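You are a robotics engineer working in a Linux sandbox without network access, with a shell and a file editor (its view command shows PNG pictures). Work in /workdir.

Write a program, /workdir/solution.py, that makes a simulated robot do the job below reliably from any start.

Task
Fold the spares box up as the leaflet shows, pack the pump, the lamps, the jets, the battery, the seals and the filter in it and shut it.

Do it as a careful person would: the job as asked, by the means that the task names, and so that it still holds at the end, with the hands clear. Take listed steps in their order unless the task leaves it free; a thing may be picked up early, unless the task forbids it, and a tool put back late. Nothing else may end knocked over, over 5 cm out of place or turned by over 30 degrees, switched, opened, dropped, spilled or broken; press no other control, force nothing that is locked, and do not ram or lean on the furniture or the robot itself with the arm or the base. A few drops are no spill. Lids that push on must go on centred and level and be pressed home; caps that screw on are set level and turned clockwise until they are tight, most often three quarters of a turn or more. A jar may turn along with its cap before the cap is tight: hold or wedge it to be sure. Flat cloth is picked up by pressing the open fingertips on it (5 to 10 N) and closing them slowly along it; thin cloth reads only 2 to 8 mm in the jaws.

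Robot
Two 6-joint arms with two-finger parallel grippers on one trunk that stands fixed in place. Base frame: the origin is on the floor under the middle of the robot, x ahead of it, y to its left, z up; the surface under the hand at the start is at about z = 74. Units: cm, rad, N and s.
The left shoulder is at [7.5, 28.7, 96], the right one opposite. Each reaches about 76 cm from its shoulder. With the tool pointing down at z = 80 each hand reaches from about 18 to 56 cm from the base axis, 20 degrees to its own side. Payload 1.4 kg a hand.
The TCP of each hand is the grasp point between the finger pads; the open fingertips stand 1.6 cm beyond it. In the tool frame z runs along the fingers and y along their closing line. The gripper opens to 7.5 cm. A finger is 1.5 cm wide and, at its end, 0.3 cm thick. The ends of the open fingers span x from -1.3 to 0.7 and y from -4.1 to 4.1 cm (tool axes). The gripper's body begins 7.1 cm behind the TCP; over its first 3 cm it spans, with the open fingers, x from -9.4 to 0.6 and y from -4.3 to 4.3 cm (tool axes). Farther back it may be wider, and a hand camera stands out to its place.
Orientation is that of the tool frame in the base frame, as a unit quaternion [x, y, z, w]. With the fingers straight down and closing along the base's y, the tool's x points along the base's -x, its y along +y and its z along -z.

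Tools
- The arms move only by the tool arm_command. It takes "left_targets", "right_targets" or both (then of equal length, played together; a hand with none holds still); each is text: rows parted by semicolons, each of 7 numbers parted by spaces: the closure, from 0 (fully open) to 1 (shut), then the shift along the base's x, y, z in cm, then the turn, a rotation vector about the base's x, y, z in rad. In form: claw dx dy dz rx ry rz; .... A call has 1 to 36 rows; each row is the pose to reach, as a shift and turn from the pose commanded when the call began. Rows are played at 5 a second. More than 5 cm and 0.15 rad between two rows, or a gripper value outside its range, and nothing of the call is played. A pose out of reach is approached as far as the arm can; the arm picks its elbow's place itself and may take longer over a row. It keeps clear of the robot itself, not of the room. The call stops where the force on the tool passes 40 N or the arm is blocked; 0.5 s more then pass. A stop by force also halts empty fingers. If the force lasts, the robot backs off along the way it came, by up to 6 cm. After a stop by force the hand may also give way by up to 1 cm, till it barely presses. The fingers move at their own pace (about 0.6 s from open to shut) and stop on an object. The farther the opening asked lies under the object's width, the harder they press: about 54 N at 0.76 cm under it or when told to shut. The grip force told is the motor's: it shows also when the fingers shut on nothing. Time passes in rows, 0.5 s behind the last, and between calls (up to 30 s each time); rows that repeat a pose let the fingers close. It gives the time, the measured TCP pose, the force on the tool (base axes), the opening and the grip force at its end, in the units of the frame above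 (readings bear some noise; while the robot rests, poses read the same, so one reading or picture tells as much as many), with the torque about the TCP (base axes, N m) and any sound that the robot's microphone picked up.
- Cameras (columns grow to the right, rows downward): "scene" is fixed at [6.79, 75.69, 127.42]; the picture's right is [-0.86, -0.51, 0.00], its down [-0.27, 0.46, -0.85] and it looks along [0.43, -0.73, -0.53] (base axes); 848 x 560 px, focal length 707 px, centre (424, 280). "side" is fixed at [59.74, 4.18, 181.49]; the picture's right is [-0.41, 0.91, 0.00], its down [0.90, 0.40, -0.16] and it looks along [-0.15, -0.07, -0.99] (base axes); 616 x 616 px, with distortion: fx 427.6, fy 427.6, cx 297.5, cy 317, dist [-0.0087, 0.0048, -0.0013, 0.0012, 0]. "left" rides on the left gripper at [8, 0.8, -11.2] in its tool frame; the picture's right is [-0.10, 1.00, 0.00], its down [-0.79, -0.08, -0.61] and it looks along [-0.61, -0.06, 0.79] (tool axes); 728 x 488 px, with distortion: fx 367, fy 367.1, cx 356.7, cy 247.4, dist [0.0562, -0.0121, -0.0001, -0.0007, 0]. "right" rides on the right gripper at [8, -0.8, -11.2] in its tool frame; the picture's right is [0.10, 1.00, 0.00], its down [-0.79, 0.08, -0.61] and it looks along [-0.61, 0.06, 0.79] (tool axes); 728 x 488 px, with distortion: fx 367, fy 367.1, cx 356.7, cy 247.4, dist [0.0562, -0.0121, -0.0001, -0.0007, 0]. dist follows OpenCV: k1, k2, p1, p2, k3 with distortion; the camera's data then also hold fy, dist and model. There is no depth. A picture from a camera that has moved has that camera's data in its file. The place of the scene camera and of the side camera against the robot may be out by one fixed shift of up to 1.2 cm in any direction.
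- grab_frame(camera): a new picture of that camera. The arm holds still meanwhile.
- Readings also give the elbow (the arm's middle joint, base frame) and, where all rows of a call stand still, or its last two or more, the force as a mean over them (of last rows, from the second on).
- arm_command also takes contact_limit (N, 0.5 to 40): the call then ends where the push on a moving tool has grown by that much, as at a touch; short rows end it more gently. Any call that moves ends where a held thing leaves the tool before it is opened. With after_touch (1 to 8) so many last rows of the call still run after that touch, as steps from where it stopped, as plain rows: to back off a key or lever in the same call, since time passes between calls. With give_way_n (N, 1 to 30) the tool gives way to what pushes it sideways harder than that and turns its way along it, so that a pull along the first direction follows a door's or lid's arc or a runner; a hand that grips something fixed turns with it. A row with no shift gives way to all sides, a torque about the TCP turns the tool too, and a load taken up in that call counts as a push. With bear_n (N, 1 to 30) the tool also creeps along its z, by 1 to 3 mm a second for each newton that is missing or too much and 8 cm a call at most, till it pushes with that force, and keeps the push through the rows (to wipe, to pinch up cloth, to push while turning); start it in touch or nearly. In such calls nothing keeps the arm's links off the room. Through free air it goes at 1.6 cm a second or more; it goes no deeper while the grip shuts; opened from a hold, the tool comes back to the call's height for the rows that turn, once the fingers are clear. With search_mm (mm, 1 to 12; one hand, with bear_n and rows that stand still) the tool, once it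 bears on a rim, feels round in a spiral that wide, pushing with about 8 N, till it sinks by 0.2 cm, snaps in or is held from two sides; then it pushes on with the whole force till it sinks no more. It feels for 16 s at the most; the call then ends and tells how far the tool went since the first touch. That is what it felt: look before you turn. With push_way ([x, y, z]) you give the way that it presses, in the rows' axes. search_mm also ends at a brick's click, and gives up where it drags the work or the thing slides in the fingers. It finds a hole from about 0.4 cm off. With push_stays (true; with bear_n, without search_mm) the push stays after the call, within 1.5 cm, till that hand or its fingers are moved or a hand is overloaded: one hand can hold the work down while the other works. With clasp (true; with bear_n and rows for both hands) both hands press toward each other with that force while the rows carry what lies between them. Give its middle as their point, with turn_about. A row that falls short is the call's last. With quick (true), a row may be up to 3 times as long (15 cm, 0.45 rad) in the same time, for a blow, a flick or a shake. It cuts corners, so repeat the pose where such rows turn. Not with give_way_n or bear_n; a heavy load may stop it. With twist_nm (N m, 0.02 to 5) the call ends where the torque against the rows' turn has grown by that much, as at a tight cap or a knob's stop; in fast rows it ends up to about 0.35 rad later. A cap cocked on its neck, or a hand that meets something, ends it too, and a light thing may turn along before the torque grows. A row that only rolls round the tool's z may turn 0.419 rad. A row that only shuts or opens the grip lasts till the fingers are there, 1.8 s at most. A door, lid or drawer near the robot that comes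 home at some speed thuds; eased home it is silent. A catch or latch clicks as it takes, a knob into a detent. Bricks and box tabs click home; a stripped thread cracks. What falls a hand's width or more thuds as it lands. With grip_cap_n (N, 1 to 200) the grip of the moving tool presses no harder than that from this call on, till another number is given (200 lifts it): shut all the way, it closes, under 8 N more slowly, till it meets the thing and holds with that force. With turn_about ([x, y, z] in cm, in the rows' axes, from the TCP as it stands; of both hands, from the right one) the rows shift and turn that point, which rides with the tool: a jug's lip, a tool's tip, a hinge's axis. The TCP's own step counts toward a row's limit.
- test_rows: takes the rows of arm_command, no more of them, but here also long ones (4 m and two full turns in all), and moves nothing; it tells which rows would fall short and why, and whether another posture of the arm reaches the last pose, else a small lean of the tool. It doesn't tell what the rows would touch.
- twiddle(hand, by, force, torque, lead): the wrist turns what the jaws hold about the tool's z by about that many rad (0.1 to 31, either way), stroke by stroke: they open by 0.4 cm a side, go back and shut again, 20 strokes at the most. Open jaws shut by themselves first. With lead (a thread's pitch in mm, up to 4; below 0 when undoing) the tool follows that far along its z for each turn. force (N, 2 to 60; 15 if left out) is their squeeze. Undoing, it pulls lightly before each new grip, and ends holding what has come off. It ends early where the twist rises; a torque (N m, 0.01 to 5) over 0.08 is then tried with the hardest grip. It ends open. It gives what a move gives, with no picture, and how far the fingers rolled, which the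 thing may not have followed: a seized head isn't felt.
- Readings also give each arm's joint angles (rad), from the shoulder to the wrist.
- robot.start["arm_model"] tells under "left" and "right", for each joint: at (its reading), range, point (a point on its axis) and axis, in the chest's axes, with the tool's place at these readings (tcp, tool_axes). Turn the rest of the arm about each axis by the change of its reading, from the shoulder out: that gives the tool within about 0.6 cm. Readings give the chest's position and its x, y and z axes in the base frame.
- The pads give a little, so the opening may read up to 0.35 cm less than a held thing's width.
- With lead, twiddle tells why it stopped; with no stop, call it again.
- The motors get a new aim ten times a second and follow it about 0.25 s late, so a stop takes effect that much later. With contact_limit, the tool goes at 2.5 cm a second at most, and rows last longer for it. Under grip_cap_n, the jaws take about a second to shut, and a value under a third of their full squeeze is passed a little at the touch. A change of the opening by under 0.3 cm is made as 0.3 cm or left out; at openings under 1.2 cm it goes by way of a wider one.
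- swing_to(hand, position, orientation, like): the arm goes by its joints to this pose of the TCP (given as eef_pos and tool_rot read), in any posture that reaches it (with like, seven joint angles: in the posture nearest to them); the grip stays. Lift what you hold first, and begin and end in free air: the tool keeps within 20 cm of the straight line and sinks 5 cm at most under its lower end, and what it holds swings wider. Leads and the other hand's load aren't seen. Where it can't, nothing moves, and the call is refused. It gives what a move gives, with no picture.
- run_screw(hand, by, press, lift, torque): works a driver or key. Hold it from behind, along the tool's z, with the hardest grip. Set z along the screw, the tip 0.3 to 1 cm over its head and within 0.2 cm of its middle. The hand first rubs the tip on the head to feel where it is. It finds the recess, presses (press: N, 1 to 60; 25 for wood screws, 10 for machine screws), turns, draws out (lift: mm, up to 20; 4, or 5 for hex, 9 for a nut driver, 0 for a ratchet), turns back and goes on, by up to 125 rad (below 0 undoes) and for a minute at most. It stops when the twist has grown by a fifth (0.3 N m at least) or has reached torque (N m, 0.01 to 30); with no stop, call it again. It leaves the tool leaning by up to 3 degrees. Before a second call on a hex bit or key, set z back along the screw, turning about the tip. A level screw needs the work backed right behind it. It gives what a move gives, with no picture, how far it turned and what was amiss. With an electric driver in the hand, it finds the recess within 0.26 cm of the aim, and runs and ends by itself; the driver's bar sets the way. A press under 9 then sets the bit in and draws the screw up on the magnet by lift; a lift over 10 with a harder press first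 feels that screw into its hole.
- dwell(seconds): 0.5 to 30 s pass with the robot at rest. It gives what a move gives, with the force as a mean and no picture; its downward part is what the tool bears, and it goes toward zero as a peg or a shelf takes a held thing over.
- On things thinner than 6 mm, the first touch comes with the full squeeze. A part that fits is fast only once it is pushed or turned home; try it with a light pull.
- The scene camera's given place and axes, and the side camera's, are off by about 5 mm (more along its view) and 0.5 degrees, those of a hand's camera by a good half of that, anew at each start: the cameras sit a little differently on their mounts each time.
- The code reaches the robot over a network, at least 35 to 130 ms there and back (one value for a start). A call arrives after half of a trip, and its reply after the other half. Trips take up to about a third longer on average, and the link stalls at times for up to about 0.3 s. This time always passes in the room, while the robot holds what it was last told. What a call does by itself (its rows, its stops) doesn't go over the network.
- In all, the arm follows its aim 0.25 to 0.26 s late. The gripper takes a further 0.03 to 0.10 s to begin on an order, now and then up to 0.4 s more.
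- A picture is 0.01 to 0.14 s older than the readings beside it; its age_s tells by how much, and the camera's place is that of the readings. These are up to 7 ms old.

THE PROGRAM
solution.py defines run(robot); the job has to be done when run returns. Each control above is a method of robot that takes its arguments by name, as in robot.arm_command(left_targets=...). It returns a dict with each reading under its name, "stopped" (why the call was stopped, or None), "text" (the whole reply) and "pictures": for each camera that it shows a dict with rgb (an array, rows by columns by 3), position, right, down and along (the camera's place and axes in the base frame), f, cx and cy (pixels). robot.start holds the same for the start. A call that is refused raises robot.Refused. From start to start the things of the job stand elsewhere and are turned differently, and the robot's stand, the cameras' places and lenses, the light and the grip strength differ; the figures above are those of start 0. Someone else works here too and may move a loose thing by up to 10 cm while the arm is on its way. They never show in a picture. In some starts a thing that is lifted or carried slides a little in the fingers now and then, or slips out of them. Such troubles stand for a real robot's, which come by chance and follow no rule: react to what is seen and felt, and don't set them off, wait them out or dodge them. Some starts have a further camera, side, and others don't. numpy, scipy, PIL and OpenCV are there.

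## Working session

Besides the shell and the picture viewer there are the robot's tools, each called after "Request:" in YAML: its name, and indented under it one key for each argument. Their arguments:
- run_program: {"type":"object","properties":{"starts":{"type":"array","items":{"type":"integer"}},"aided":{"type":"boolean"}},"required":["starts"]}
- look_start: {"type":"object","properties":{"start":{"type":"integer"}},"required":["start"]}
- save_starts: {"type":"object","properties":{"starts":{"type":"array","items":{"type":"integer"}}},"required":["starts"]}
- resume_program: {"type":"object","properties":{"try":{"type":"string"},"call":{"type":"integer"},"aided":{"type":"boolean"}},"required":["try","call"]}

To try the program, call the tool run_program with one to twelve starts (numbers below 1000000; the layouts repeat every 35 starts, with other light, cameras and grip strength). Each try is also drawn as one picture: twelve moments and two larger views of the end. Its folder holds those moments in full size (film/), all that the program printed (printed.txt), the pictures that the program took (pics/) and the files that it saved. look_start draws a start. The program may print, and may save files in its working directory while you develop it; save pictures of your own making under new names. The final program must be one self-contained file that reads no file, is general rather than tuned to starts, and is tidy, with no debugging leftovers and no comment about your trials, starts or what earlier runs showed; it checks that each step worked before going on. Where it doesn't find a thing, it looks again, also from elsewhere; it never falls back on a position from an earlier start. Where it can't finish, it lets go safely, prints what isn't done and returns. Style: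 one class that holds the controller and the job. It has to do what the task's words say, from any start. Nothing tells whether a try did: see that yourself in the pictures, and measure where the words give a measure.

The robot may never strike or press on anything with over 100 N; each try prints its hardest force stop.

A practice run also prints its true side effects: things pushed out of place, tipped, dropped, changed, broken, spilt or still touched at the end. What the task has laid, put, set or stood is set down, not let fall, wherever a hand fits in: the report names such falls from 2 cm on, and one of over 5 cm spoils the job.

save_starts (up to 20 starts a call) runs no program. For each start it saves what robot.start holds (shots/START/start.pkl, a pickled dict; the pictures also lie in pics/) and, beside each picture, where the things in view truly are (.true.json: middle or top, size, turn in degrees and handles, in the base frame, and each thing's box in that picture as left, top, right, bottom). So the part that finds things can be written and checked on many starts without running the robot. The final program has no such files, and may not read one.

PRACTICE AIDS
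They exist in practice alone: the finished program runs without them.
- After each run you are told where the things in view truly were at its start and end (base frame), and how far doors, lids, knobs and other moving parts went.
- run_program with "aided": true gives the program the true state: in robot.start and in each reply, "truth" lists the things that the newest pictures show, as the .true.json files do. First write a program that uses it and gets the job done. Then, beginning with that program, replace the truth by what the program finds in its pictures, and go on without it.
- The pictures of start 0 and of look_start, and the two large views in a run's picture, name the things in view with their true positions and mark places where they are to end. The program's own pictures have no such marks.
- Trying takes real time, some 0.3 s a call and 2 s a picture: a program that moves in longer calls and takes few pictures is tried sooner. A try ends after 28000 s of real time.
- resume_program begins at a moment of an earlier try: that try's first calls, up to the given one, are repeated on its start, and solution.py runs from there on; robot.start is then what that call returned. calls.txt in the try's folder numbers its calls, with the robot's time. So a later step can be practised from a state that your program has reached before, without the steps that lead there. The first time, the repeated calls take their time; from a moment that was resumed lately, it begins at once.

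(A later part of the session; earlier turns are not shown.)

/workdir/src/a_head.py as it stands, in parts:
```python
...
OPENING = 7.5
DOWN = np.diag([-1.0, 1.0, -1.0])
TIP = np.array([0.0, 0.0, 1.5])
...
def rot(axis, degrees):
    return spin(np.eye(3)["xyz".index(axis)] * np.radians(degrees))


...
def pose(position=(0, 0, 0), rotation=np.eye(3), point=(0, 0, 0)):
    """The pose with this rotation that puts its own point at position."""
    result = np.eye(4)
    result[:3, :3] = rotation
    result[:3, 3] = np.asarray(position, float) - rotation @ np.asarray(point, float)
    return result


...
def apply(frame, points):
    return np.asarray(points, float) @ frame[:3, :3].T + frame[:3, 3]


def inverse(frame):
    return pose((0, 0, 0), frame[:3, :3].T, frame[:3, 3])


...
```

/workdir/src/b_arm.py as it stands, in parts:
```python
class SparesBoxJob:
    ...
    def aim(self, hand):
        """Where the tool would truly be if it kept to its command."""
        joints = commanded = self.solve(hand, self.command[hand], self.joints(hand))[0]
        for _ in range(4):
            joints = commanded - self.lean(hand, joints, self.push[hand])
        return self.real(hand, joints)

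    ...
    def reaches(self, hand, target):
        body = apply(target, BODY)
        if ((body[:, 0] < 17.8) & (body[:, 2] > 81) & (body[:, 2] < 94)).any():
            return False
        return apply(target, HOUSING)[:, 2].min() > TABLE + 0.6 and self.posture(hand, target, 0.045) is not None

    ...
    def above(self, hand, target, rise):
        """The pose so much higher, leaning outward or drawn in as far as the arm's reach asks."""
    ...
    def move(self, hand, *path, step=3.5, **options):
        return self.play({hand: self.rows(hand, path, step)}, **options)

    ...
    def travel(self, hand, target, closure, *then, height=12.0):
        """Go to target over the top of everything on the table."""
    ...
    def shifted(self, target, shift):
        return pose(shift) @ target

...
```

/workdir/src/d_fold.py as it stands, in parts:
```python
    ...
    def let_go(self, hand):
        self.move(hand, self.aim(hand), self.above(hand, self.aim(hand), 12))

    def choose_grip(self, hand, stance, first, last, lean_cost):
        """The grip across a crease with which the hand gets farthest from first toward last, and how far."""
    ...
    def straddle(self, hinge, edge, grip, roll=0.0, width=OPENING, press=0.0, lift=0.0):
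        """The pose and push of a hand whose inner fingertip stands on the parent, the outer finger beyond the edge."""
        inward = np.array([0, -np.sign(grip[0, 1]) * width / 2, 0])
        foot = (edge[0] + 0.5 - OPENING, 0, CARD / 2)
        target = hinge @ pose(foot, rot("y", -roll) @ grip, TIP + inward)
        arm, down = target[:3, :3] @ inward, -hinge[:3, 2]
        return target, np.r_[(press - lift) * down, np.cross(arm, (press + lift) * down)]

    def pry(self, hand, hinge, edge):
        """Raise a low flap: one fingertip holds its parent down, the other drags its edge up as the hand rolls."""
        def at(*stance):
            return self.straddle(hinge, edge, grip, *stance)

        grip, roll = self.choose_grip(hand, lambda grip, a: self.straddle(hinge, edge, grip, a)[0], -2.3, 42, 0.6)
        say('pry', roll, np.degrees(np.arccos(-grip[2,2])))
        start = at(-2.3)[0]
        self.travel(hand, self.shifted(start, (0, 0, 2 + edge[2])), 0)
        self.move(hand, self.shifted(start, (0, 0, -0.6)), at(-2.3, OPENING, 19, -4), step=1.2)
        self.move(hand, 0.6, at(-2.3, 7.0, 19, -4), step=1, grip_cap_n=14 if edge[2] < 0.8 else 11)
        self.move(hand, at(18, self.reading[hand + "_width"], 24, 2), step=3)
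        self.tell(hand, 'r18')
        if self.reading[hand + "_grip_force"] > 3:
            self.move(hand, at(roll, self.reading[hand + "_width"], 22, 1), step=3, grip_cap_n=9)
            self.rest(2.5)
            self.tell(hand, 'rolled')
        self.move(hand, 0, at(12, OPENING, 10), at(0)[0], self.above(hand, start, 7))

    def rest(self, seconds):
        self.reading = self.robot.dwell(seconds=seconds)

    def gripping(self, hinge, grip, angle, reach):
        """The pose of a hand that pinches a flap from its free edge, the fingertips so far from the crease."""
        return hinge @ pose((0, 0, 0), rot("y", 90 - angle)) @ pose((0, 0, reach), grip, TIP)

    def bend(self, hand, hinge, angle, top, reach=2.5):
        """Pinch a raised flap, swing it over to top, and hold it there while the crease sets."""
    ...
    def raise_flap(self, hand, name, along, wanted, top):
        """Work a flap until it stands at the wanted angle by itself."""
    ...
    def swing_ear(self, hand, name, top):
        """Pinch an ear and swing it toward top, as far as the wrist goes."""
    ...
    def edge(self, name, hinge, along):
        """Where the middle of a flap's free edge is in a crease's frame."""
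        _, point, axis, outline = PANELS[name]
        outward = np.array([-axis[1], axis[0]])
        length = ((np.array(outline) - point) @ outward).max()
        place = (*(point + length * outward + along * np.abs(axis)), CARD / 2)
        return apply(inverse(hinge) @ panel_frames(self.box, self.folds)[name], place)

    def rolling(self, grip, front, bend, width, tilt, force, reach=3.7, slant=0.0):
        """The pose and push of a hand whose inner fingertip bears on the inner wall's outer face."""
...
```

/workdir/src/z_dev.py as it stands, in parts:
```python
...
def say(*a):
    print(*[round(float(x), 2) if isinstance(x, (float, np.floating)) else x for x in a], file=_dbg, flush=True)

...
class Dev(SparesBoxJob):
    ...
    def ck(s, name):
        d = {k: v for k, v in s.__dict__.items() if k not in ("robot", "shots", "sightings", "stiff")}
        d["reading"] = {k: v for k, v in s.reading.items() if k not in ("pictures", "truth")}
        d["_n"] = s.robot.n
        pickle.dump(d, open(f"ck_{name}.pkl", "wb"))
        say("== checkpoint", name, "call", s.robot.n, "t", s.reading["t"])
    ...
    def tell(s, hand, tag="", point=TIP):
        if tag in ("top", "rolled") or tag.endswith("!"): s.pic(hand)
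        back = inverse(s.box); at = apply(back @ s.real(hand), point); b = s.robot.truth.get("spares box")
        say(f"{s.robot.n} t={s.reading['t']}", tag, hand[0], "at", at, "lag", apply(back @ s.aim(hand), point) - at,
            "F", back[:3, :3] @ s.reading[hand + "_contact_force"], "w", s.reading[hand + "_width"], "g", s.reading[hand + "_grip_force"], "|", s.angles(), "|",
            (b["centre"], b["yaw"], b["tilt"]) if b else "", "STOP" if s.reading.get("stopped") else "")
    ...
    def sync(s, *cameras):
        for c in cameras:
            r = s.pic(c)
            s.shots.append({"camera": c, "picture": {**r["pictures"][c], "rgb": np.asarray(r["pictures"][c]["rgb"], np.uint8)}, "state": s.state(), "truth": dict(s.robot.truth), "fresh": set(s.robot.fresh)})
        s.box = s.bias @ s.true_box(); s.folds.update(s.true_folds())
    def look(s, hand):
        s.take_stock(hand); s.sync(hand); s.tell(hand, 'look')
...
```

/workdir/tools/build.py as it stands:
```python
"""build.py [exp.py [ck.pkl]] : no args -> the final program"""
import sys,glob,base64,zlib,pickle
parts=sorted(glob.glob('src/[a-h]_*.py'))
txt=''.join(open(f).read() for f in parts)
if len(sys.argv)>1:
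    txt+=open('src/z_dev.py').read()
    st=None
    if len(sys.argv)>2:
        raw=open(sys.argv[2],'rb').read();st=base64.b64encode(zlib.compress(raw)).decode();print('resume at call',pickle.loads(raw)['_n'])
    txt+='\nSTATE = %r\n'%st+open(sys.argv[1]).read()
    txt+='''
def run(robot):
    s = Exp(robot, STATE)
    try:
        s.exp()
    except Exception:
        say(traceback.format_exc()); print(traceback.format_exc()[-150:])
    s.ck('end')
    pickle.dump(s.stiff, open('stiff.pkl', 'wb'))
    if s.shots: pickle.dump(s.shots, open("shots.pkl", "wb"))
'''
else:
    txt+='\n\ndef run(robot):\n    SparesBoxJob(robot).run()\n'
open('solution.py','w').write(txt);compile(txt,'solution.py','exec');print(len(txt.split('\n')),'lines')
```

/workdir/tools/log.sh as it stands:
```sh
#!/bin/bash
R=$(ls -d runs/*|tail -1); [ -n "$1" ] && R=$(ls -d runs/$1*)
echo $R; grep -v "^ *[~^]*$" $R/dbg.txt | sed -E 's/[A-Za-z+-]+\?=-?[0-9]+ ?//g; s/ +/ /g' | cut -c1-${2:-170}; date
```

View /workdir/tmp/m.png

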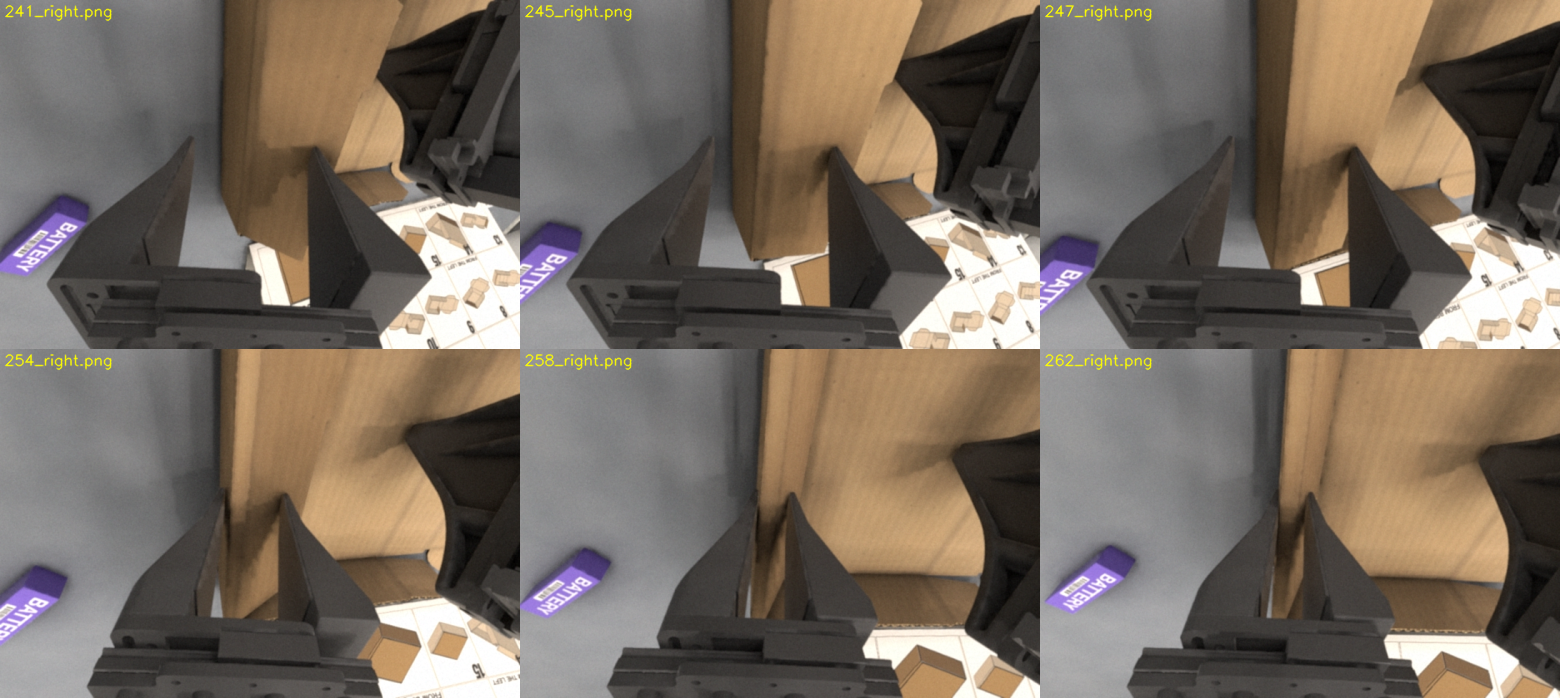

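```bash
cd /workdir && cat > exp/x15.py <<'E'
class Exp(Dev):
    def exp(s):
        h='right';self=s;hand=h
        grip = rot("z", 90) @ DOWN
        hinge = self.hinge("front", 0)
        grip = grip if self.reaches(hand, hinge @ pose((9, 0, 3), grip, TIP)) else rot("z", -90) @ DOWN
        def at(width,z,tilt,F=0):
            out=np.array([0, np.sign(grip[0, 1]) * width / 2, 0])
            T=pose(apply(self.box,(0,-8.3+max(0,5.5-z)*np.tan(np.radians(tilt))*0,z)),hinge[:3,:3]@rot('y',tilt)@grip,TIP+out)
            return [1-width/OPENING,(T,(0,0,-F))]
        for bend, tilt in ((57, 20), (63, 17)):
            target = self.rolling(grip, 90, bend, 0, tilt, 0)[0]
            width = max(0.9, (8.3 + apply(inverse(self.box) @ target, TIP)[1] - 0.15) / np.cos(np.radians(tilt)))
            target, push = self.rolling(grip, 90, bend, width, tilt, 5)
            self.move(hand, 1 - width / OPENING, (target, (0, 0, min(-2, push[2]))), step=1.5, grip_cap_n=200); self.tell(hand, 'close!')
        for w,z,t,F in ((3.0,3.5,12,2),(2.4,3.5,8,1),(1.9,3.5,5,0),(1.5,3.5,2,0),(1.1,3.5,0,0),(0.5,3.5,0,0),(0.5,3.5,0,10)):
            s.move(h,*at(w,z,t,F),step=1.5);s.tell(h,'w%.1f!'%w)
        s.move(h,0.7);s.tell(h,'open!')
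        s.move(h,s.above(h,s.aim(h),8));s.look(h)
E
python3 tools/build.py exp/x15.py runs/042_start10/ck_down.pkl
```

```text
resume at call 207
1032 lines
```

Request:
resume_program:
  try: "runs/042_start10"
  call: 207
  aided: true

```text
start 10: the program ran to its end; ended at 352 s after 22 calls; force stops 0; side effects: spares box is still touched; picture: runs/043_start10/film.png
truly, at the start (base frame, cm): spares box middle [34.9, 1.3, 74.1], turned -9.0 degrees; pump middle [64.8, 42.1, 75.0], turned -92.0 degrees; spares box inside top [34.9, 1.5, 74.3], turned -9.0 degrees; lamps middle [21.8, 36.0, 74.8], turned 100.0 degrees; jets middle [48.6, 41.2, 74.9], turned -56.0 degrees; battery middle [47.7, -23.5, 75.0], turned -49.0 degrees; seals middle [22.6, -26.4, 74.8], turned 124.0 degrees; filter middle [32.2, -39.1, 75.0], turned -131.0 degrees; spares box left back ear middle [23.9, 13.9, 74.1], turned to 0.0 degrees (shut 90.0, open 0.0); spares box back wall middle [36.5, 12.0, 74.1], turned to -0.0 degrees (shut 90.0, open 0.0); spares box left lid wing middle [26.5, 24.3, 74.1], turned to 0.0 degrees (shut 90.0, open 0.0); spares box lid middle [38.1, 22.2, 74.1], turned to 0.0 degrees (shut 90.0, open 0.0); spares box left side middle [22.2, 3.3, 74.1], turned to 0.0 degrees (shut 90.0, open 0.0); spares box lid flap middle [39.6, 32.0, 74.1], turned to 0.0 degrees (shut 90.0, open 0.0); spares box right back ear middle [49.2, 10.0, 74.1], turned to 0.0 degrees (shut 90.0, open 0.0); spares box right lid wing middle [49.7, 20.8, 74.1], turned to 0.0 degrees (shut 90.0, open 0.0)
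truly, at the end (base frame, cm): spares box middle [39.4, -0.3, 74.1], turned -5.0 degrees; pump middle [64.8, 42.1, 75.0], turned -92.0 degrees; spares box inside top [39.4, -0.1, 74.3], turned -5.0 degrees; lamps middle [21.8, 36.0, 74.8], turned 100.0 degrees; jets middle [48.6, 41.2, 74.9], turned -56.0 degrees; battery middle [48.1, -23.8, 75.0], turned -53.0 degrees; seals middle [22.6, -26.4, 74.8], turned 124.0 degrees; filter middle [32.2, -39.1, 75.0], turned -131.0 degrees; spares box back wall middle [40.3, 10.5, 74.2], turned to 0.2 degrees (shut 90.0, open 0.0); spares box inner wall middle [38.7, -9.5, 80.6], turned to 32.2 degrees (shut 90.0, open 0.0); spares box wall top middle [38.5, -11.6, 78.6], turned to 56.5 degrees (shut 90.0, open 0.0); spares box left side middle [29.1, 0.6, 76.8], turned to 85.6 degrees (shut 90.0, open 0.0); spares box left back ear middle [29.8, 11.3, 76.8], turned to -3.8 degrees (shut 90.0, open 0.0); spares box front wall middle [38.6, -10.1, 76.2], turned to 50.8 degrees (shut 90.0, open 0.0); spares box left front ear middle [31.4, -7.6, 77.0], turned to 86.7 degrees (shut 90.0, open 0.0); spares box right front ear middle [46.1, -8.8, 77.0], turned to 86.6 degrees (shut 90.0, open 0.0)
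truly, parts that move: spares box left back ear turns from 90 (shut) to 0 (open) degrees: 0 at the start, -3.8 to 0 on the way, -3.8 at the end; spares box back wall turns from 90 (shut) to 0 (open) degrees: -0 at the start, -0 to 0.2 on the way, 0.2 at the end; spares box left lid wing turns from 90 (shut) to 0 (open) degrees: 0 at the start, 0 to 0.3 on the way, 0.3 at the end; spares box lid turns from 90 (shut) to 0 (open) degrees: 0 at the start, 0 to 0 on the way, -0 at the end; spares box left side turns from 90 (shut) to 0 (open) degrees: 0 at the start, 0 to 90.7 on the way, 85.6 at the end; spares box lid flap turns from 90 (shut) to 0 (open) degrees: 0 at the start, 0 to 0.1 on the way, 0.1 at the end; spares box right back ear turns from 90 (shut) to 0 (open) degrees: 0 at the start, 0 to 0 on the way, 0 at the end; spares box right lid wing turns from 90 (shut) to 0 (open) degrees: 0 at the start, 0 to 0 on the way, 0 at the end
```

```bash
cd /workdir && tools/log.sh
```

```text
runs/043_start10
209 t=341.2 close! r at [ 0.11 -6.22 4.25] lag [-0.11 0.03 -0.41] F [-2.3 -1.3 6.1] w 4.21 g 2.2 | top=91 in=12 fr=86 F+=93 F-=93 S-=90 B-=-4 | ([39.4, -0.3, 74.1], -5.0,
211 t=342.0 close! r at [ 0.17 -6.23 4. ] lag [-0.17 -0.11 -0.75] F [-1.81 -1.16 3.9 ] w 3.82 g 0.7 | top=96 in=11 fr=89 F+=92 F-=92 S-=91 B-=-4 | ([39.4, -0.3, 74.1], -5
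213 t=343.0 w3.0! r at [ 0.19 -6.47 4.37] lag [-0.19 -0.36 -0.56] F [-0.58 0.95 3.1 ] w 3.07 g 3.5 | top=97 in=14 fr=90 F+=91 F-=92 S-=91 B-=-4 | ([39.4, -0.3, 74.1], -5.
215 t=344.1 w2.4! r at [ 0.15 -6.71 4.4 ] lag [-0.15 -0.4 -0.73] F [-1.57 -0.43 2. ] w 2.5 g 7.5 | top=98 in=21 fr=90 F+=90 F-=91 S-=91 B-=-4 | ([39.4, -0.3, 74.1], -5.0,
217 t=344.9 w1.9! r at [ 0.25 -7.07 4.41] lag [-0.25 -0.28 -0.83] F [-1.19 -2.61 1.3 ] w 1.77 g 12.6 | top=98 in=40 fr=90 F+=90 F-=91 S-=91 B-=-4 | ([39.4, -0.3, 74.1], -
219 t=346.2 w1.5! r at [ 0.19 -7.09 4.44] lag [-0.19 -0.46 -0.91] F [-0.85 0.53 1. ] w 1.64 g 10.6 | top=98 in=43 fr=90 F+=90 F-=90 S-=91 B-=-4 | ([39.4, -0.3, 74.1], -5.
221 t=347.6 w1.1! r at [ 0.2 -7.33 4.45] lag [-0.2 -0.42 -0.95] F [-0.56 -0.45 1.7 ] w 1.27 g 14.3 | top=98 in=60 fr=90 F+=90 F-=90 S-=91 B-=-4 | ([39.4, -0.3, 74.1], -5.
223 t=348.4 w0.5! r at [ 0.29 -7.32 4.49] lag [-0.29 -0.73 -0.99] F [-0.14 -0.71 2. ] w 1.22 g 51.9 | top=97 in=62 fr=90 F+=90 F-=90 S-=91 B-=-4 | ([39.4, -0.3, 74.1], -5
225 t=349.6 w0.5! r at [ 0.4 -7.45 4.37] lag [-0.41 -0.6 -0.87] F [-0.3 -0.03 13.2 ] w 1.22 g 52.6 | top=97 in=62 fr=89 F+=90 F-=90 S-=91 B-=-4 | ([39.4, -0.3, 74.1], -5.
227 t=350.9 open! r at [ 0.4 -7.18 3.34] lag [-0.41 -0.88 0.16] F [-0.42 1.47 3.3 ] w 2.24 g 0.9 | top=96 in=54 fr=89 F+=90 F-=90 S-=90 B-=-4 | ([39.4, -0.3, 74.1], -5.0,
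229 t=352.1 look r at [-0.05 -7.71 11.67] lag [ 0.04 -0.34 -0.17] F [ 2.29 1.4 -1.1 ] w 2.21 g 0.0 | top=56 in=32 fr=51 F+=87 F-=87 S-=86 B-=-4 | ([39.4, -0.3, 74.1], -5.
== checkpoint end call 229 t 352.1
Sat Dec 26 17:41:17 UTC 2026
```

```bash
cd /workdir && cat > exp/x15.py <<'E'
class Exp(Dev):
    def exp(s):
        h='right';self=s;hand=h
        grip = rot("z", 90) @ DOWN
        hinge = self.hinge("front", 0)
        grip = grip if self.reaches(hand, hinge @ pose((9, 0, 3), grip, TIP)) else rot("z", -90) @ DOWN
        def at(width,y,z,tilt,F=0):
            out=np.array([0, -np.sign(grip[0, 1]) * width / 2, 0])
            T=pose(apply(self.box,(0,y,z)),hinge[:3,:3]@rot('y',tilt)@grip,TIP+out)
            return [1-width/OPENING,(T,(0,0,-F))]
        for w,y,z,t,F in ((5.3,-3.7,4.8,15,9),(5.0,-3.8,3.8,8,11),(4.5,-4.1,2.8,3,11),(4.0,-4.5,1.8,0,9),(3.9,-4.6,1.0,0,5),(3.9,-4.6,1.0,0,0)):
            s.move(h,*at(w,y,z,t,F),step=1.5,grip_cap_n=200);s.tell(h,'w%.1f!'%w)
        s.ck('low')
        for w in (3,2.2,1.6,1.0,0.3):
            s.move(h,*at(w,-8.3+w/2+max(w,1)/2,1.0,0,0),step=1.5);s.tell(h,'w%.1f!'%w)
        s.ck('pinched')
        s.move(h,*at(0.3,-7.65,0.3,0,15),step=1.5,grip_cap_n=9);s.tell(h,'press!')
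        s.move(h,0.7);s.tell(h,'open!')
        s.move(h,s.above(h,s.aim(h),8));s.look(h)
E
python3 tools/build.py exp/x15.py runs/042_start10/ck_down.pkl
```

```text
resume at call 207
1032 lines
```

Request:
resume_program:
  try: "runs/042_start10"
  call: 207
  aided: true

```text
start 10: the program ran to its end; ended at 356 s after 28 calls; force stops 0; side effects: none; picture: runs/044_start10/film.png
truly, at the start (base frame, cm): spares box middle [34.9, 1.3, 74.1], turned -9.0 degrees; pump middle [64.8, 42.1, 75.0], turned -92.0 degrees; spares box inside top [34.9, 1.5, 74.3], turned -9.0 degrees; lamps middle [21.8, 36.0, 74.8], turned 100.0 degrees; jets middle [48.6, 41.2, 74.9], turned -56.0 degrees; battery middle [47.7, -23.5, 75.0], turned -49.0 degrees; seals middle [22.6, -26.4, 74.8], turned 124.0 degrees; filter middle [32.2, -39.1, 75.0], turned -131.0 degrees; spares box left back ear middle [23.9, 13.9, 74.1], turned to 0.0 degrees (shut 90.0, open 0.0); spares box back wall middle [36.5, 12.0, 74.1], turned to -0.0 degrees (shut 90.0, open 0.0); spares box left lid wing middle [26.5, 24.3, 74.1], turned to 0.0 degrees (shut 90.0, open 0.0); spares box lid middle [38.1, 22.2, 74.1], turned to 0.0 degrees (shut 90.0, open 0.0); spares box left side middle [22.2, 3.3, 74.1], turned to 0.0 degrees (shut 90.0, open 0.0); spares box lid flap middle [39.6, 32.0, 74.1], turned to 0.0 degrees (shut 90.0, open 0.0); spares box right back ear middle [49.2, 10.0, 74.1], turned to 0.0 degrees (shut 90.0, open 0.0); spares box right lid wing middle [49.7, 20.8, 74.1], turned to 0.0 degrees (shut 90.0, open 0.0)
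truly, at the end (base frame, cm): spares box middle [39.0, -0.6, 74.1], turned -5.0 degrees; pump middle [64.8, 42.1, 75.0], turned -92.0 degrees; spares box inside top [39.1, -0.4, 74.3], turned -5.0 degrees; lamps middle [21.8, 36.0, 74.8], turned 100.0 degrees; jets middle [48.6, 41.2, 74.9], turned -56.0 degrees; battery middle [48.1, -23.8, 75.0], turned -53.0 degrees; seals middle [22.6, -26.4, 74.8], turned 124.0 degrees; filter middle [32.2, -39.1, 75.0], turned -131.0 degrees; spares box wall top middle [38.3, -8.4, 79.5], turned to 80.3 degrees (shut 90.0, open 0.0); spares box inner wall middle [38.3, -8.0, 77.0], turned to 98.9 degrees (shut 90.0, open 0.0); spares box back wall middle [40.1, 10.2, 74.1], turned to 0.0 degrees (shut 90.0, open 0.0); spares box front wall middle [38.3, -8.7, 76.8], turned to 89.5 degrees (shut 90.0, open 0.0); spares box left side middle [28.9, 0.4, 76.8], turned to 89.0 degrees (shut 90.0, open 0.0); spares box left front ear middle [31.1, -7.7, 76.9], turned to 89.6 degrees (shut 90.0, open 0.0); spares box left back ear middle [29.7, 11.1, 76.8], turned to -3.8 degrees (shut 90.0, open 0.0); spares box right side middle [49.2, -1.6, 76.8], turned to 89.3 degrees (shut 90.0, open 0.0)
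truly, parts that move: spares box left back ear turns from 90 (shut) to 0 (open) degrees: 0 at the start, -3.8 to 0 on the way, -3.8 at the end; spares box back wall turns from 90 (shut) to 0 (open) degrees: -0 at the start, -0.6 to 0.7 on the way, 0 at the end; spares box left lid wing turns from 90 (shut) to 0 (open) degrees: 0 at the start, 0 to 0 on the way, 0 at the end; spares box lid turns from 90 (shut) to 0 (open) degrees: 0 at the start, 0 to 0 on the way, 0 at the end; spares box left side turns from 90 (shut) to 0 (open) degrees: 0 at the start, 0 to 90 on the way, 89 at the end; spares box lid flap turns from 90 (shut) to 0 (open) degrees: 0 at the start, 0 to 0 on the way, 0 at the end; spares box right back ear turns from 90 (shut) to 0 (open) degrees: 0 at the start, 0 to 0 on the way, 0 at the end; spares box right lid wing turns from 90 (shut) to 0 (open) degrees: 0 at the start, 0 to 0 on the way, 0 at the end
```

```bash
cd /workdir && tools/log.sh
```

```text
runs/044_start10
209 t=341.4 w5.3! r at [ 0.1 -6.9 4.21] lag [-0.11 0.63 -0.09] F [ 0.98 -2.13 7.9 ] w 5.25 g 0.1 | top=92 in=16 fr=84 F+=89 F-=89 S-=90 B-=-4 | ([39.4, -0.3, 74.1], -5.0,
211 t=342.4 w5.0! r at [ 0.09 -6.57 2.94] lag [-0.11 0.27 0.5 ] F [1.35 1.82 3.9 ] w 4.99 g 0.7 | top=90 in=39 fr=87 F+=89 F-=90 S-=90 B-=-4 | ([39.4, -0.3, 74.1], -5.0, 
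213 t=343.7 w4.5! r at [ 0.08 -6.16 1.32] lag [-0.1 -0.2 1.36] F [0.09 1.31 2.4 ] w 4.5 g 1.6 | top=96 in=43 fr=88 F+=90 F-=90 S-=90 B-=-4 | ([39.4, -0.3, 74.1], -5.0, 0)
215 t=344.8 w4.0! r at [ 0.06 -6.16 0.86] lag [-0.07 -0.35 0.94] F [-1.26 0.7 2.5 ] w 4.03 g 2.2 | top=97 in=46 fr=88 F+=90 F-=90 S-=90 B-=-4 | ([39.4, -0.3, 74.1], -5.0,
217 t=345.8 w3.9! r at [ 0.15 -6.18 0.79] lag [-0.15 -0.37 0.21] F [1.05 1.79 1.6 ] w 3.87 g 2.3 | top=96 in=49 fr=88 F+=90 F-=90 S-=90 B-=-4 | ([39.4, -0.3, 74.1], -5.0,
219 t=346.8 w3.9! r at [ 0.09 -6.13 0.86] lag [-0.09 -0.42 0.14] F [-0.44 1.67 -1.7 ] w 3.87 g 2.7 | top=96 in=48 fr=88 F+=90 F-=90 S-=90 B-=-4 | ([39.4, -0.3, 74.1], -5.
== checkpoint low call 219 t 346.8
 ! stopped 220 stopped in row 1 (right hand): the held thing left the tool; the commanded pose is now the measured one
221 t=348.2 w3.0! r at [ 0.16 -6.48 0.85] lag [0. 0. 0.] F [-0.12 0.19 -0.5 ] w 2.94 g 2.8 | top=97 in=61 fr=89 F+=90 F-=90 S-=90 B-=-4 | ([39.4, -0.3, 74.2], -5.0, 0) ST
 ! stopped 222 stopped in row 1 (right hand): the held thing left the tool; the commanded pose is now the measured one
223 t=349.3 w2.2! r at [ 0.16 -6.78 1. ] lag [0. 0. 0.] F [-0.03 0.4 0.6 ] w 2.13 g 12.3 | top=83 in=83 fr=89 bk=1 F+=90 F-=90 S-=90 B-=-4 | ([39.4, -0.1, 74.2], -5.0, 1)
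225 t=350.1 w1.6! r at [ 0.18 -6.89 1.05] lag [-0.18 -0.61 -0.05] F [1.38 1.52 0.3 ] w 1.77 g 13.9 | top=76 in=93 fr=89 bk=1 F+=90 F-=90 S-=89 B-=-4 | ([39.4, 0.0, 74.2],
 ! stopped 226 stopped in row 1 (right hand): the held thing left the tool; the commanded pose is now the measured one
227 t=351.2 w1.0! r at [-0.04 -7.41 0.95] lag [0. 0. 0.] F [ 0.9 0.08 -1.5 ] w 1.22 g 4.9 | top=76 in=103 fr=90 F+=90 F-=90 S-=89 B-=-4 | ([39.3, -0.3, 74.2], -5.0, 0) ST
229 t=352.0 w0.3! r at [-0.01 -7.57 0.91] lag [ 0.01 -0.23 0.1 ] F [ 0.51 1.15 -0.9 ] w 0.86 g 40.2 | top=80 in=101 fr=90 F+=90 F-=90 S-=89 B-=-4 | ([39.3, -0.3, 74.2], -
== checkpoint pinched call 229 t 352.0
231 t=353.4 press! r at [ 0.01 -7.62 0.65] lag [-0.07 -0.23 -0.36] F [-0.46 -0.44 16.7 ] w 0.86 g 39.8 | top=80 in=101 fr=90 bk=-1 F+=90 F-=90 S-=89 B-=-4 | ([39.3, -0.3,
233 t=354.7 open! r at [-0. -7.8 0.21] lag [-0.06 -0.05 0.08] F [-0.28 -0.22 14.7 ] w 2.26 g 0.0 | top=80 in=99 fr=90 F+=90 F-=90 S-=89 B-=-4 | ([39.3, -0.3, 74.1], -5.0,
235 t=356.1 look r at [ 0.24 -7.45 7.75] lag [ 0.08 -0.07 0.54] F [ 0.81 -0.03 -1.6 ] w 2.26 g 0.1 | top=80 in=99 fr=90 F+=90 F-=90 S-=89 B-=-4 | ([39.0, -0.6, 74.1], -5.
== checkpoint end call 235 t 356.1
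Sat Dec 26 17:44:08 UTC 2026
```

```bash
cd /workdir
cat > exp/x16.py <<'E'
class Exp(Dev):
    def exp(s):
        h='right';s.look(h)
        R=s.box[:3,:3]@rot('z',0)@DOWN
        for x in (0,):
            T=pose(apply(s.box,(x,-7.7,5.7)),R,TIP)
            s.travel(h,s.shifted(T,(0,0,2)),0.97)
            s.move(h,T,step=1);s.tell(h,'on!')
            for F in (4,8,12,18):
                s.move(h,(T,(0,0,-F)),step=1);s.tell(h,'F%d!'%F);say(s.reading['text'][-300:] if F==18 else '')
            s.rest(4)
            s.move(h,T,s.shifted(T,(0,0,6)));s.look(h)
        s.let_go('left');s.sync('scene')
E
python3 tools/build.py exp/x16.py runs/044_start10/ck_end.pkl; grep -i -c "click" runs/044_start10/calls.txt; tail -5 runs/044_start10/calls.txt | cut -c1-300
```

```text
resume at call 235
1026 lines
0
231 353.5 s grab_frame
232 354.7 s arm_command
233 354.7 s grab_frame
234 356.1 s arm_command
235 356.2 s grab_frame
```

Request:
resume_program:
  try: "runs/044_start10"
  call: 235
  aided: true

```text
start 10: the program ran to its end; ended at 372 s after 17 calls; force stops 0; side effects: none; picture: runs/045_start10/film.png
truly, at the start (base frame, cm): spares box middle [34.9, 1.3, 74.1], turned -9.0 degrees; pump middle [64.8, 42.1, 75.0], turned -92.0 degrees; spares box inside top [34.9, 1.5, 74.3], turned -9.0 degrees; lamps middle [21.8, 36.0, 74.8], turned 100.0 degrees; jets middle [48.6, 41.2, 74.9], turned -56.0 degrees; battery middle [47.7, -23.5, 75.0], turned -49.0 degrees; seals middle [22.6, -26.4, 74.8], turned 124.0 degrees; filter middle [32.2, -39.1, 75.0], turned -131.0 degrees; spares box left back ear middle [23.9, 13.9, 74.1], turned to 0.0 degrees (shut 90.0, open 0.0); spares box back wall middle [36.5, 12.0, 74.1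], turned to -0.0 degrees (shut 90.0, open 0.0); spares box left lid wing middle [26.5, 24.3, 74.1], turned to 0.0 degrees (shut 90.0, open 0.0); spares box lid middle [38.1, 22.2, 74.1], turned to 0.0 degrees (shut 90.0, open 0.0); spares box left side middle [22.2, 3.3, 74.1], turned to 0.0 degrees (shut 90.0, open 0.0); spares box lid flap middle [39.6, 32.0, 74.1], turned to 0.0 degrees (shut 90.0, open 0.0); spares box right back ear middle [49.2, 10.0, 74.1], turned to 0.0 degrees (shut 90.0, open 0.0); spares box right lid wing middle [49.7, 20.8, 74.1], turned to 0.0 degrees (shut 90.0, open 0.0)
truly, at the end (base frame, cm): spares box middle [39.0, -0.6, 74.2], turned -5.0 degrees; pump middle [64.8, 42.1, 75.0], turned -92.0 degrees; spares box inside top [39.1, -0.4, 74.3], turned -5.0 degrees; lamps middle [21.8, 36.0, 74.8], turned 100.0 degrees; jets middle [48.6, 41.2, 74.9], turned -56.0 degrees; battery middle [48.1, -23.8, 75.0], turned -53.0 degrees; seals middle [22.6, -26.4, 74.8], turned 124.0 degrees; filter middle [32.2, -39.1, 75.0], turned -131.0 degrees; spares box wall top middle [38.3, -8.4, 79.5], turned to 85.8 degrees (shut 90.0, open 0.0); spares box inner wall middle [38.3, -8.0, 76.9], turned to 93.4 degrees (shut 90.0, open 0.0); spares box front wall middle [38.3, -8.7, 76.8], turned to 89.5 degrees (shut 90.0, open 0.0); spares box left front ear middle [31.1, -7.7, 76.9], turned to 89.6 degrees (shut 90.0, open 0.0); spares box right side middle [49.2, -1.6, 76.8], turned to 89.3 degrees (shut 90.0, open 0.0); spares box left side middle [28.9, 0.4, 76.8], turned to 89.0 degrees (shut 90.0, open 0.0); spares box right back ear middle [50.7, 9.1, 76.8], turned to -9.5 degrees (shut 90.0, open 0.0); spares box back wall middle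 [40.1, 10.2, 74.2], turned to -0.0 degrees (shut 90.0, open 0.0)
truly, parts that move: spares box left back ear turns from 90 (shut) to 0 (open) degrees: 0 at the start, -3.8 to 0 on the way, -3.8 at the end; spares box back wall turns from 90 (shut) to 0 (open) degrees: -0 at the start, -0.6 to 0.7 on the way, -0 at the end; spares box left lid wing turns from 90 (shut) to 0 (open) degrees: 0 at the start, 0 to 0 on the way, 0 at the end; spares box lid turns from 90 (shut) to 0 (open) degrees: 0 at the start, 0 to 0 on the way, 0 at the end; spares box left side turns from 90 (shut) to 0 (open) degrees: 0 at the start, 0 to 90 on the way, 89 at the end; spares box lid flap turns from 90 (shut) to 0 (open) degrees: 0 at the start, 0 to 0 on the way, 0 at the end; spares box right back ear turns from 90 (shut) to 0 (open) degrees: 0 at the start, -9.5 to 0 on the way, -9.5 at the end; spares box right lid wing turns from 90 (shut) to 0 (open) degrees: 0 at the start, 0 to 0 on the way, 0 at the end
```

```bash
cd /workdir && tools/log.sh
```

```text
runs/045_start10
236 t=356.1 look r at [ 0.24 -7.45 7.75] lag [ 0.08 -0.07 0.54] F [ 0.81 -0.03 -1.6 ] w 2.26 g 0.1 | top=80 in=99 fr=90 F+=90 S-=89 F-=90 B-=-4 | ([39.0, -0.6, 74.1], -5.
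239 t=358.8 on! r at [ 0.15 -7.65 5.91] lag [-0.15 -0.05 -0.21] F [ 0.51 1.15 -1.2 ] w 0.21 g 0.0 | top=80 in=99 fr=90 F+=90 S-=89 F-=90 B-=-4 | ([39.0, -0.6, 74.1], -5.0
 ! 240 heard: click, click
241 t=359.8 F4! r at [ 0.05 -7.71 5.72] lag [-0.05 0.01 -0.02] F [-0.72 -0.96 4.6 ] w 0.21 g 0.6 | top=81 in=98 fr=90 F+=90 S-=89 F-=90 B-=-4 | ([39.0, -0.6, 74.1], -5.0,
243 t=360.8 F8! r at [ 0.16 -7.73 5.69] lag [-0.16 0.03 0.01] F [ 1.01 1.09 10.3 ] w 0.21 g 0.1 | top=81 in=98 fr=90 F+=90 S-=89 F-=90 B-=-4 | ([39.0, -0.6, 74.1], -5.0, 
245 t=361.9 F12! r at [ 0.07 -7.71 5.56] lag [-0.09 -0. 0.13] F [ 0.52 0.95 12.8 ] w 0.21 g 0.1 | top=82 in=97 fr=90 F+=90 S-=89 F-=90 B-=-4 | ([39.0, -0.6, 74.1], -5.0, 
247 t=362.9 F18! r at [ 0.16 -7.84 5.48] lag [-0.3 0.02 0.2 ] F [ 0.27 1.53 16.2 ] w 0.21 g 0.1 | top=85 in=94 fr=90 F+=90 S-=89 F-=90 B-=-4 | ([39.0, -0.6, 74.1], -5.0, 
: [0.506, 0.731, 0.0, 1.515, 0.906, 1.546, 0.616]
right_elbow: [23.1, -20.49, 115.7]
right joints allow a turn about the tool's z of: [1.396, -1.047]
chest position: [-0.03, -0.0, 96.0]
chest axes: [[1.0, 0.0, 0.0002], [0.0, 1.0, -0.0001], [-0.0002, 0.0001, 1.0]]
stops so far: 2, the hardest at 40 N
250 t=369.5 look r at [-0.25 -7.72 11.55] lag [0.25 0.02 0.15] F [ 0.45 0.64 -0.6 ] w 0.21 g 0.0 | top=86 in=93 fr=90 F+=90 S-=89 F-=90 B-=-4 | ([39.0, -0.6, 74.2], -5.0,
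== checkpoint end call 252 t 371.9
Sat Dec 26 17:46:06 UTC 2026
```

```bash
cd /workdir
python3 - <<'E'
import re
p='src/d_fold.py';t=open(p).read()
a=t.index('    def pry(');b=t.index('    def rest(')
t=t[:a]+'''    def pry(self, hand, hinge, edge):
        """Raise a low flap: one fingertip holds its parent down, the other drags its edge up as the hand rolls."""
        def at(*stance):
            return self.straddle(hinge, edge, grip, *stance)

        grip, roll = self.choose_grip(hand, lambda grip, a: self.straddle(hinge, edge, grip, a)[0], -2.3, 42, 0.6)
        say('pry', roll, np.degrees(np.arccos(-grip[2,2])))
        start = at(-2.3)[0]
        self.travel(hand, self.shifted(start, (0, 0, 2 + edge[2])), 0)
        self.move(hand, self.shifted(start, (0, 0, -0.6)), at(-2.3, OPENING, 19, -4), step=1.2)
        self.move(hand, 0.6, at(-2.3, 7.0, 19, -4), step=1, grip_cap_n=8)
        self.tell(hand, 'bite')
        length, width = np.hypot(edge[0], edge[2]), self.reading[hand + "_width"]
        foot, path = width - edge[0], []
        for share in np.linspace(0, 1, 7):
            lean, slide = np.radians(share * roll), min(foot - 0.3, 1.0) * share
            bite = edge[2] + (foot - slide) * np.sin(lean)
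            span = (foot - slide) * np.cos(lean) + np.sqrt(max(1.0, length ** 2 - bite ** 2)) - 0.2
            path += [1 - span / OPENING, self.straddle(hinge, edge + (slide, 0, 0), grip, share * roll, span, 21, 3 * (share > 0))]
        self.move(hand, *path, step=3, grip_cap_n=200)
        self.tell(hand, 'rolled')
        if self.reading[hand + "_grip_force"] > 3:
            self.rest(2.5)
            self.tell(hand, 'rolled')
        self.move(hand, 0, at(12, OPENING, 10), at(0)[0], self.above(hand, start, 7))

'''+t[b:]
open(p,'w').write(t)
E
cat > exp/x17.py <<'E'
class Exp(Dev):
    def exp(s):
        h='right';s.look(h);say([k for k in s.reading])
        s.move('left',pose((28,44,96),DOWN))
        up=s.box@pose((0,-7.8,3.0),DOWN@rot('z',0),TIP)
        s.travel(h,s.above(h,up,4.5),0.4,up);s.move(h,1,grip_cap_n=30)
        goal=pose((37,2,74),rot('z',-5));there=goal@inverse(s.box)@up
        s.move(h,there,step=2);s.move(h,0.4,there,there,s.above(h,there,5.5));s.look(h)
        for side in (1,-1):
            T=s.box@pose((-6*side,-7.8,5.62),rot('z',70)@rot('y',-40)@DOWN,TIP+(0.6,0,0.1))
            s.travel(h,s.shifted(T,(0,0,1.5)),0.97,height=9)
            s.move(h,s.shifted(T,(0,0,-.3)),(T,(0,0,-14)),step=1.2);s.tell(h,'hold')
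            s.swing_ear('left',('back ear',side),152);s.look('left')
            s.move('left',pose((32,26,92),DOWN))
            s.move(h,T,s.shifted(T,(0,0,3)))
        s.move(h,pose((28,-30,94),DOWN))
        s.ck('ears')
        h='left'
        for side in (1,-1):
            s.raise_flap(h,('wing',side),22.5,87,156);s.ck('wing%d'%side)
        s.raise_flap(h,'flap',0,80,156);s.ck('flap')
E
python3 tools/build.py exp/x17.py runs/045_start10/ck_end.pkl
```

```text
resume at call 252
1041 lines
```

Request:
resume_program:
  try: "runs/045_start10"
  call: 252
  aided: true

```text
start 10: the program ran to its end; ended at 580 s after 114 calls; force stops 0; side effects: none; picture: runs/046_start10/film.png
truly, at the start (base frame, cm): spares box middle [34.9, 1.3, 74.1], turned -9.0 degrees; pump middle [64.8, 42.1, 75.0], turned -92.0 degrees; spares box inside top [34.9, 1.5, 74.3], turned -9.0 degrees; lamps middle [21.8, 36.0, 74.8], turned 100.0 degrees; jets middle [48.6, 41.2, 74.9], turned -56.0 degrees; battery middle [47.7, -23.5, 75.0], turned -49.0 degrees; seals middle [22.6, -26.4, 74.8], turned 124.0 degrees; filter middle [32.2, -39.1, 75.0], turned -131.0 degrees; spares box left back ear middle [23.9, 13.9, 74.1], turned to 0.0 degrees (shut 90.0, open 0.0); spares box back wall middle [36.5, 12.0, 74.1], turned to -0.0 degrees (shut 90.0, open 0.0); spares box left lid wing middle [26.5, 24.3, 74.1], turned to 0.0 degrees (shut 90.0, open 0.0); spares box lid middle [38.1, 22.2, 74.1], turned to 0.0 degrees (shut 90.0, open 0.0); spares box left side middle [22.2, 3.3, 74.1], turned to 0.0 degrees (shut 90.0, open 0.0); spares box lid flap middle [39.6, 32.0, 74.1], turned to 0.0 degrees (shut 90.0, open 0.0); spares box right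 back ear middle [49.2, 10.0, 74.1], turned to 0.0 degrees (shut 90.0, open 0.0); spares box right lid wing middle [49.7, 20.8, 74.1], turned to 0.0 degrees (shut 90.0, open 0.0)
truly, at the end (base frame, cm): spares box middle [37.6, 2.2, 74.2], turned -3.0 degrees; pump middle [64.8, 42.1, 75.0], turned -92.0 degrees; spares box inside top [37.6, 2.3, 74.3], turned -3.0 degrees; lamps middle [21.8, 36.0, 74.8], turned 100.0 degrees; jets middle [48.6, 41.2, 74.9], turned -56.0 degrees; battery middle [48.1, -23.8, 75.0], turned -53.0 degrees; seals middle [22.6, -26.4, 74.8], turned 124.0 degrees; filter middle [32.2, -39.1, 75.0], turned -131.0 degrees; spares box right lid wing middle [50.5, 22.9, 74.5], turned to 11.1 degrees (shut 90.0, open 0.0); spares box lid middle [38.8, 23.2, 74.1], turned to 0.1 degrees (shut 90.0, open 0.0); spares box lid flap middle [39.4, 33.1, 74.2], turned to 0.6 degrees (shut 90.0, open 0.0); spares box right back ear middle [45.3, 9.7, 76.9], turned to 86.7 degrees (shut 90.0, open 0.0); spares box back wall middle [38.2, 13.0, 74.2], turned to -0.1 degrees (shut 90.0, open 0.0); spares box left lid wing middle [27.1, 24.3, 74.2], turned to 0.8 degrees (shut 90.0, open 0.0); leaflet middle [69.5, 13.9, 87.3], turned -94.0 degrees; spares box left back ear middle [30.8, 10.8, 76.8], turned to 81.2 degrees (shut 90.0, open 0.0)
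truly, parts that move: spares box left back ear turns from 90 (shut) to 0 (open) degrees: 0 at the start, -3.8 to 142.3 on the way, 81.2 at the end; spares box back wall turns from 90 (shut) to 0 (open) degrees: -0 at the start, -0.7 to 0.1 on the way, -0.1 at the end; spares box left lid wing turns from 90 (shut) to 0 (open) degrees: 0 at the start, 0 to 0.8 on the way, 0.8 at the end; spares box lid turns from 90 (shut) to 0 (open) degrees: 0 at the start, 0 to 0.2 on the way, 0.1 at the end; spares box left side turns from 90 (shut) to 0 (open) degrees: 0 at the start, 0 to 90.5 on the way, 90.5 at the end; spares box lid flap turns from 90 (shut) to 0 (open) degrees: 0 at the start, 0 to 0.6 on the way, 0.6 at the end; spares box right back ear turns from 90 (shut) to 0 (open) degrees: 0 at the start, -9.5 to 151.9 on the way, 86.7 at the end; spares box right lid wing turns from 90 (shut) to 0 (open) degrees: 0 at the start, 0 to 11.4 on the way, 11.1 at the end
ile "solution.py", line 818, in raise_flap
    raise Unfinished(f"the {name} doesn't stay up")
<run_path>.Unfinished: the ('wing', 1) doesn't stay up
```

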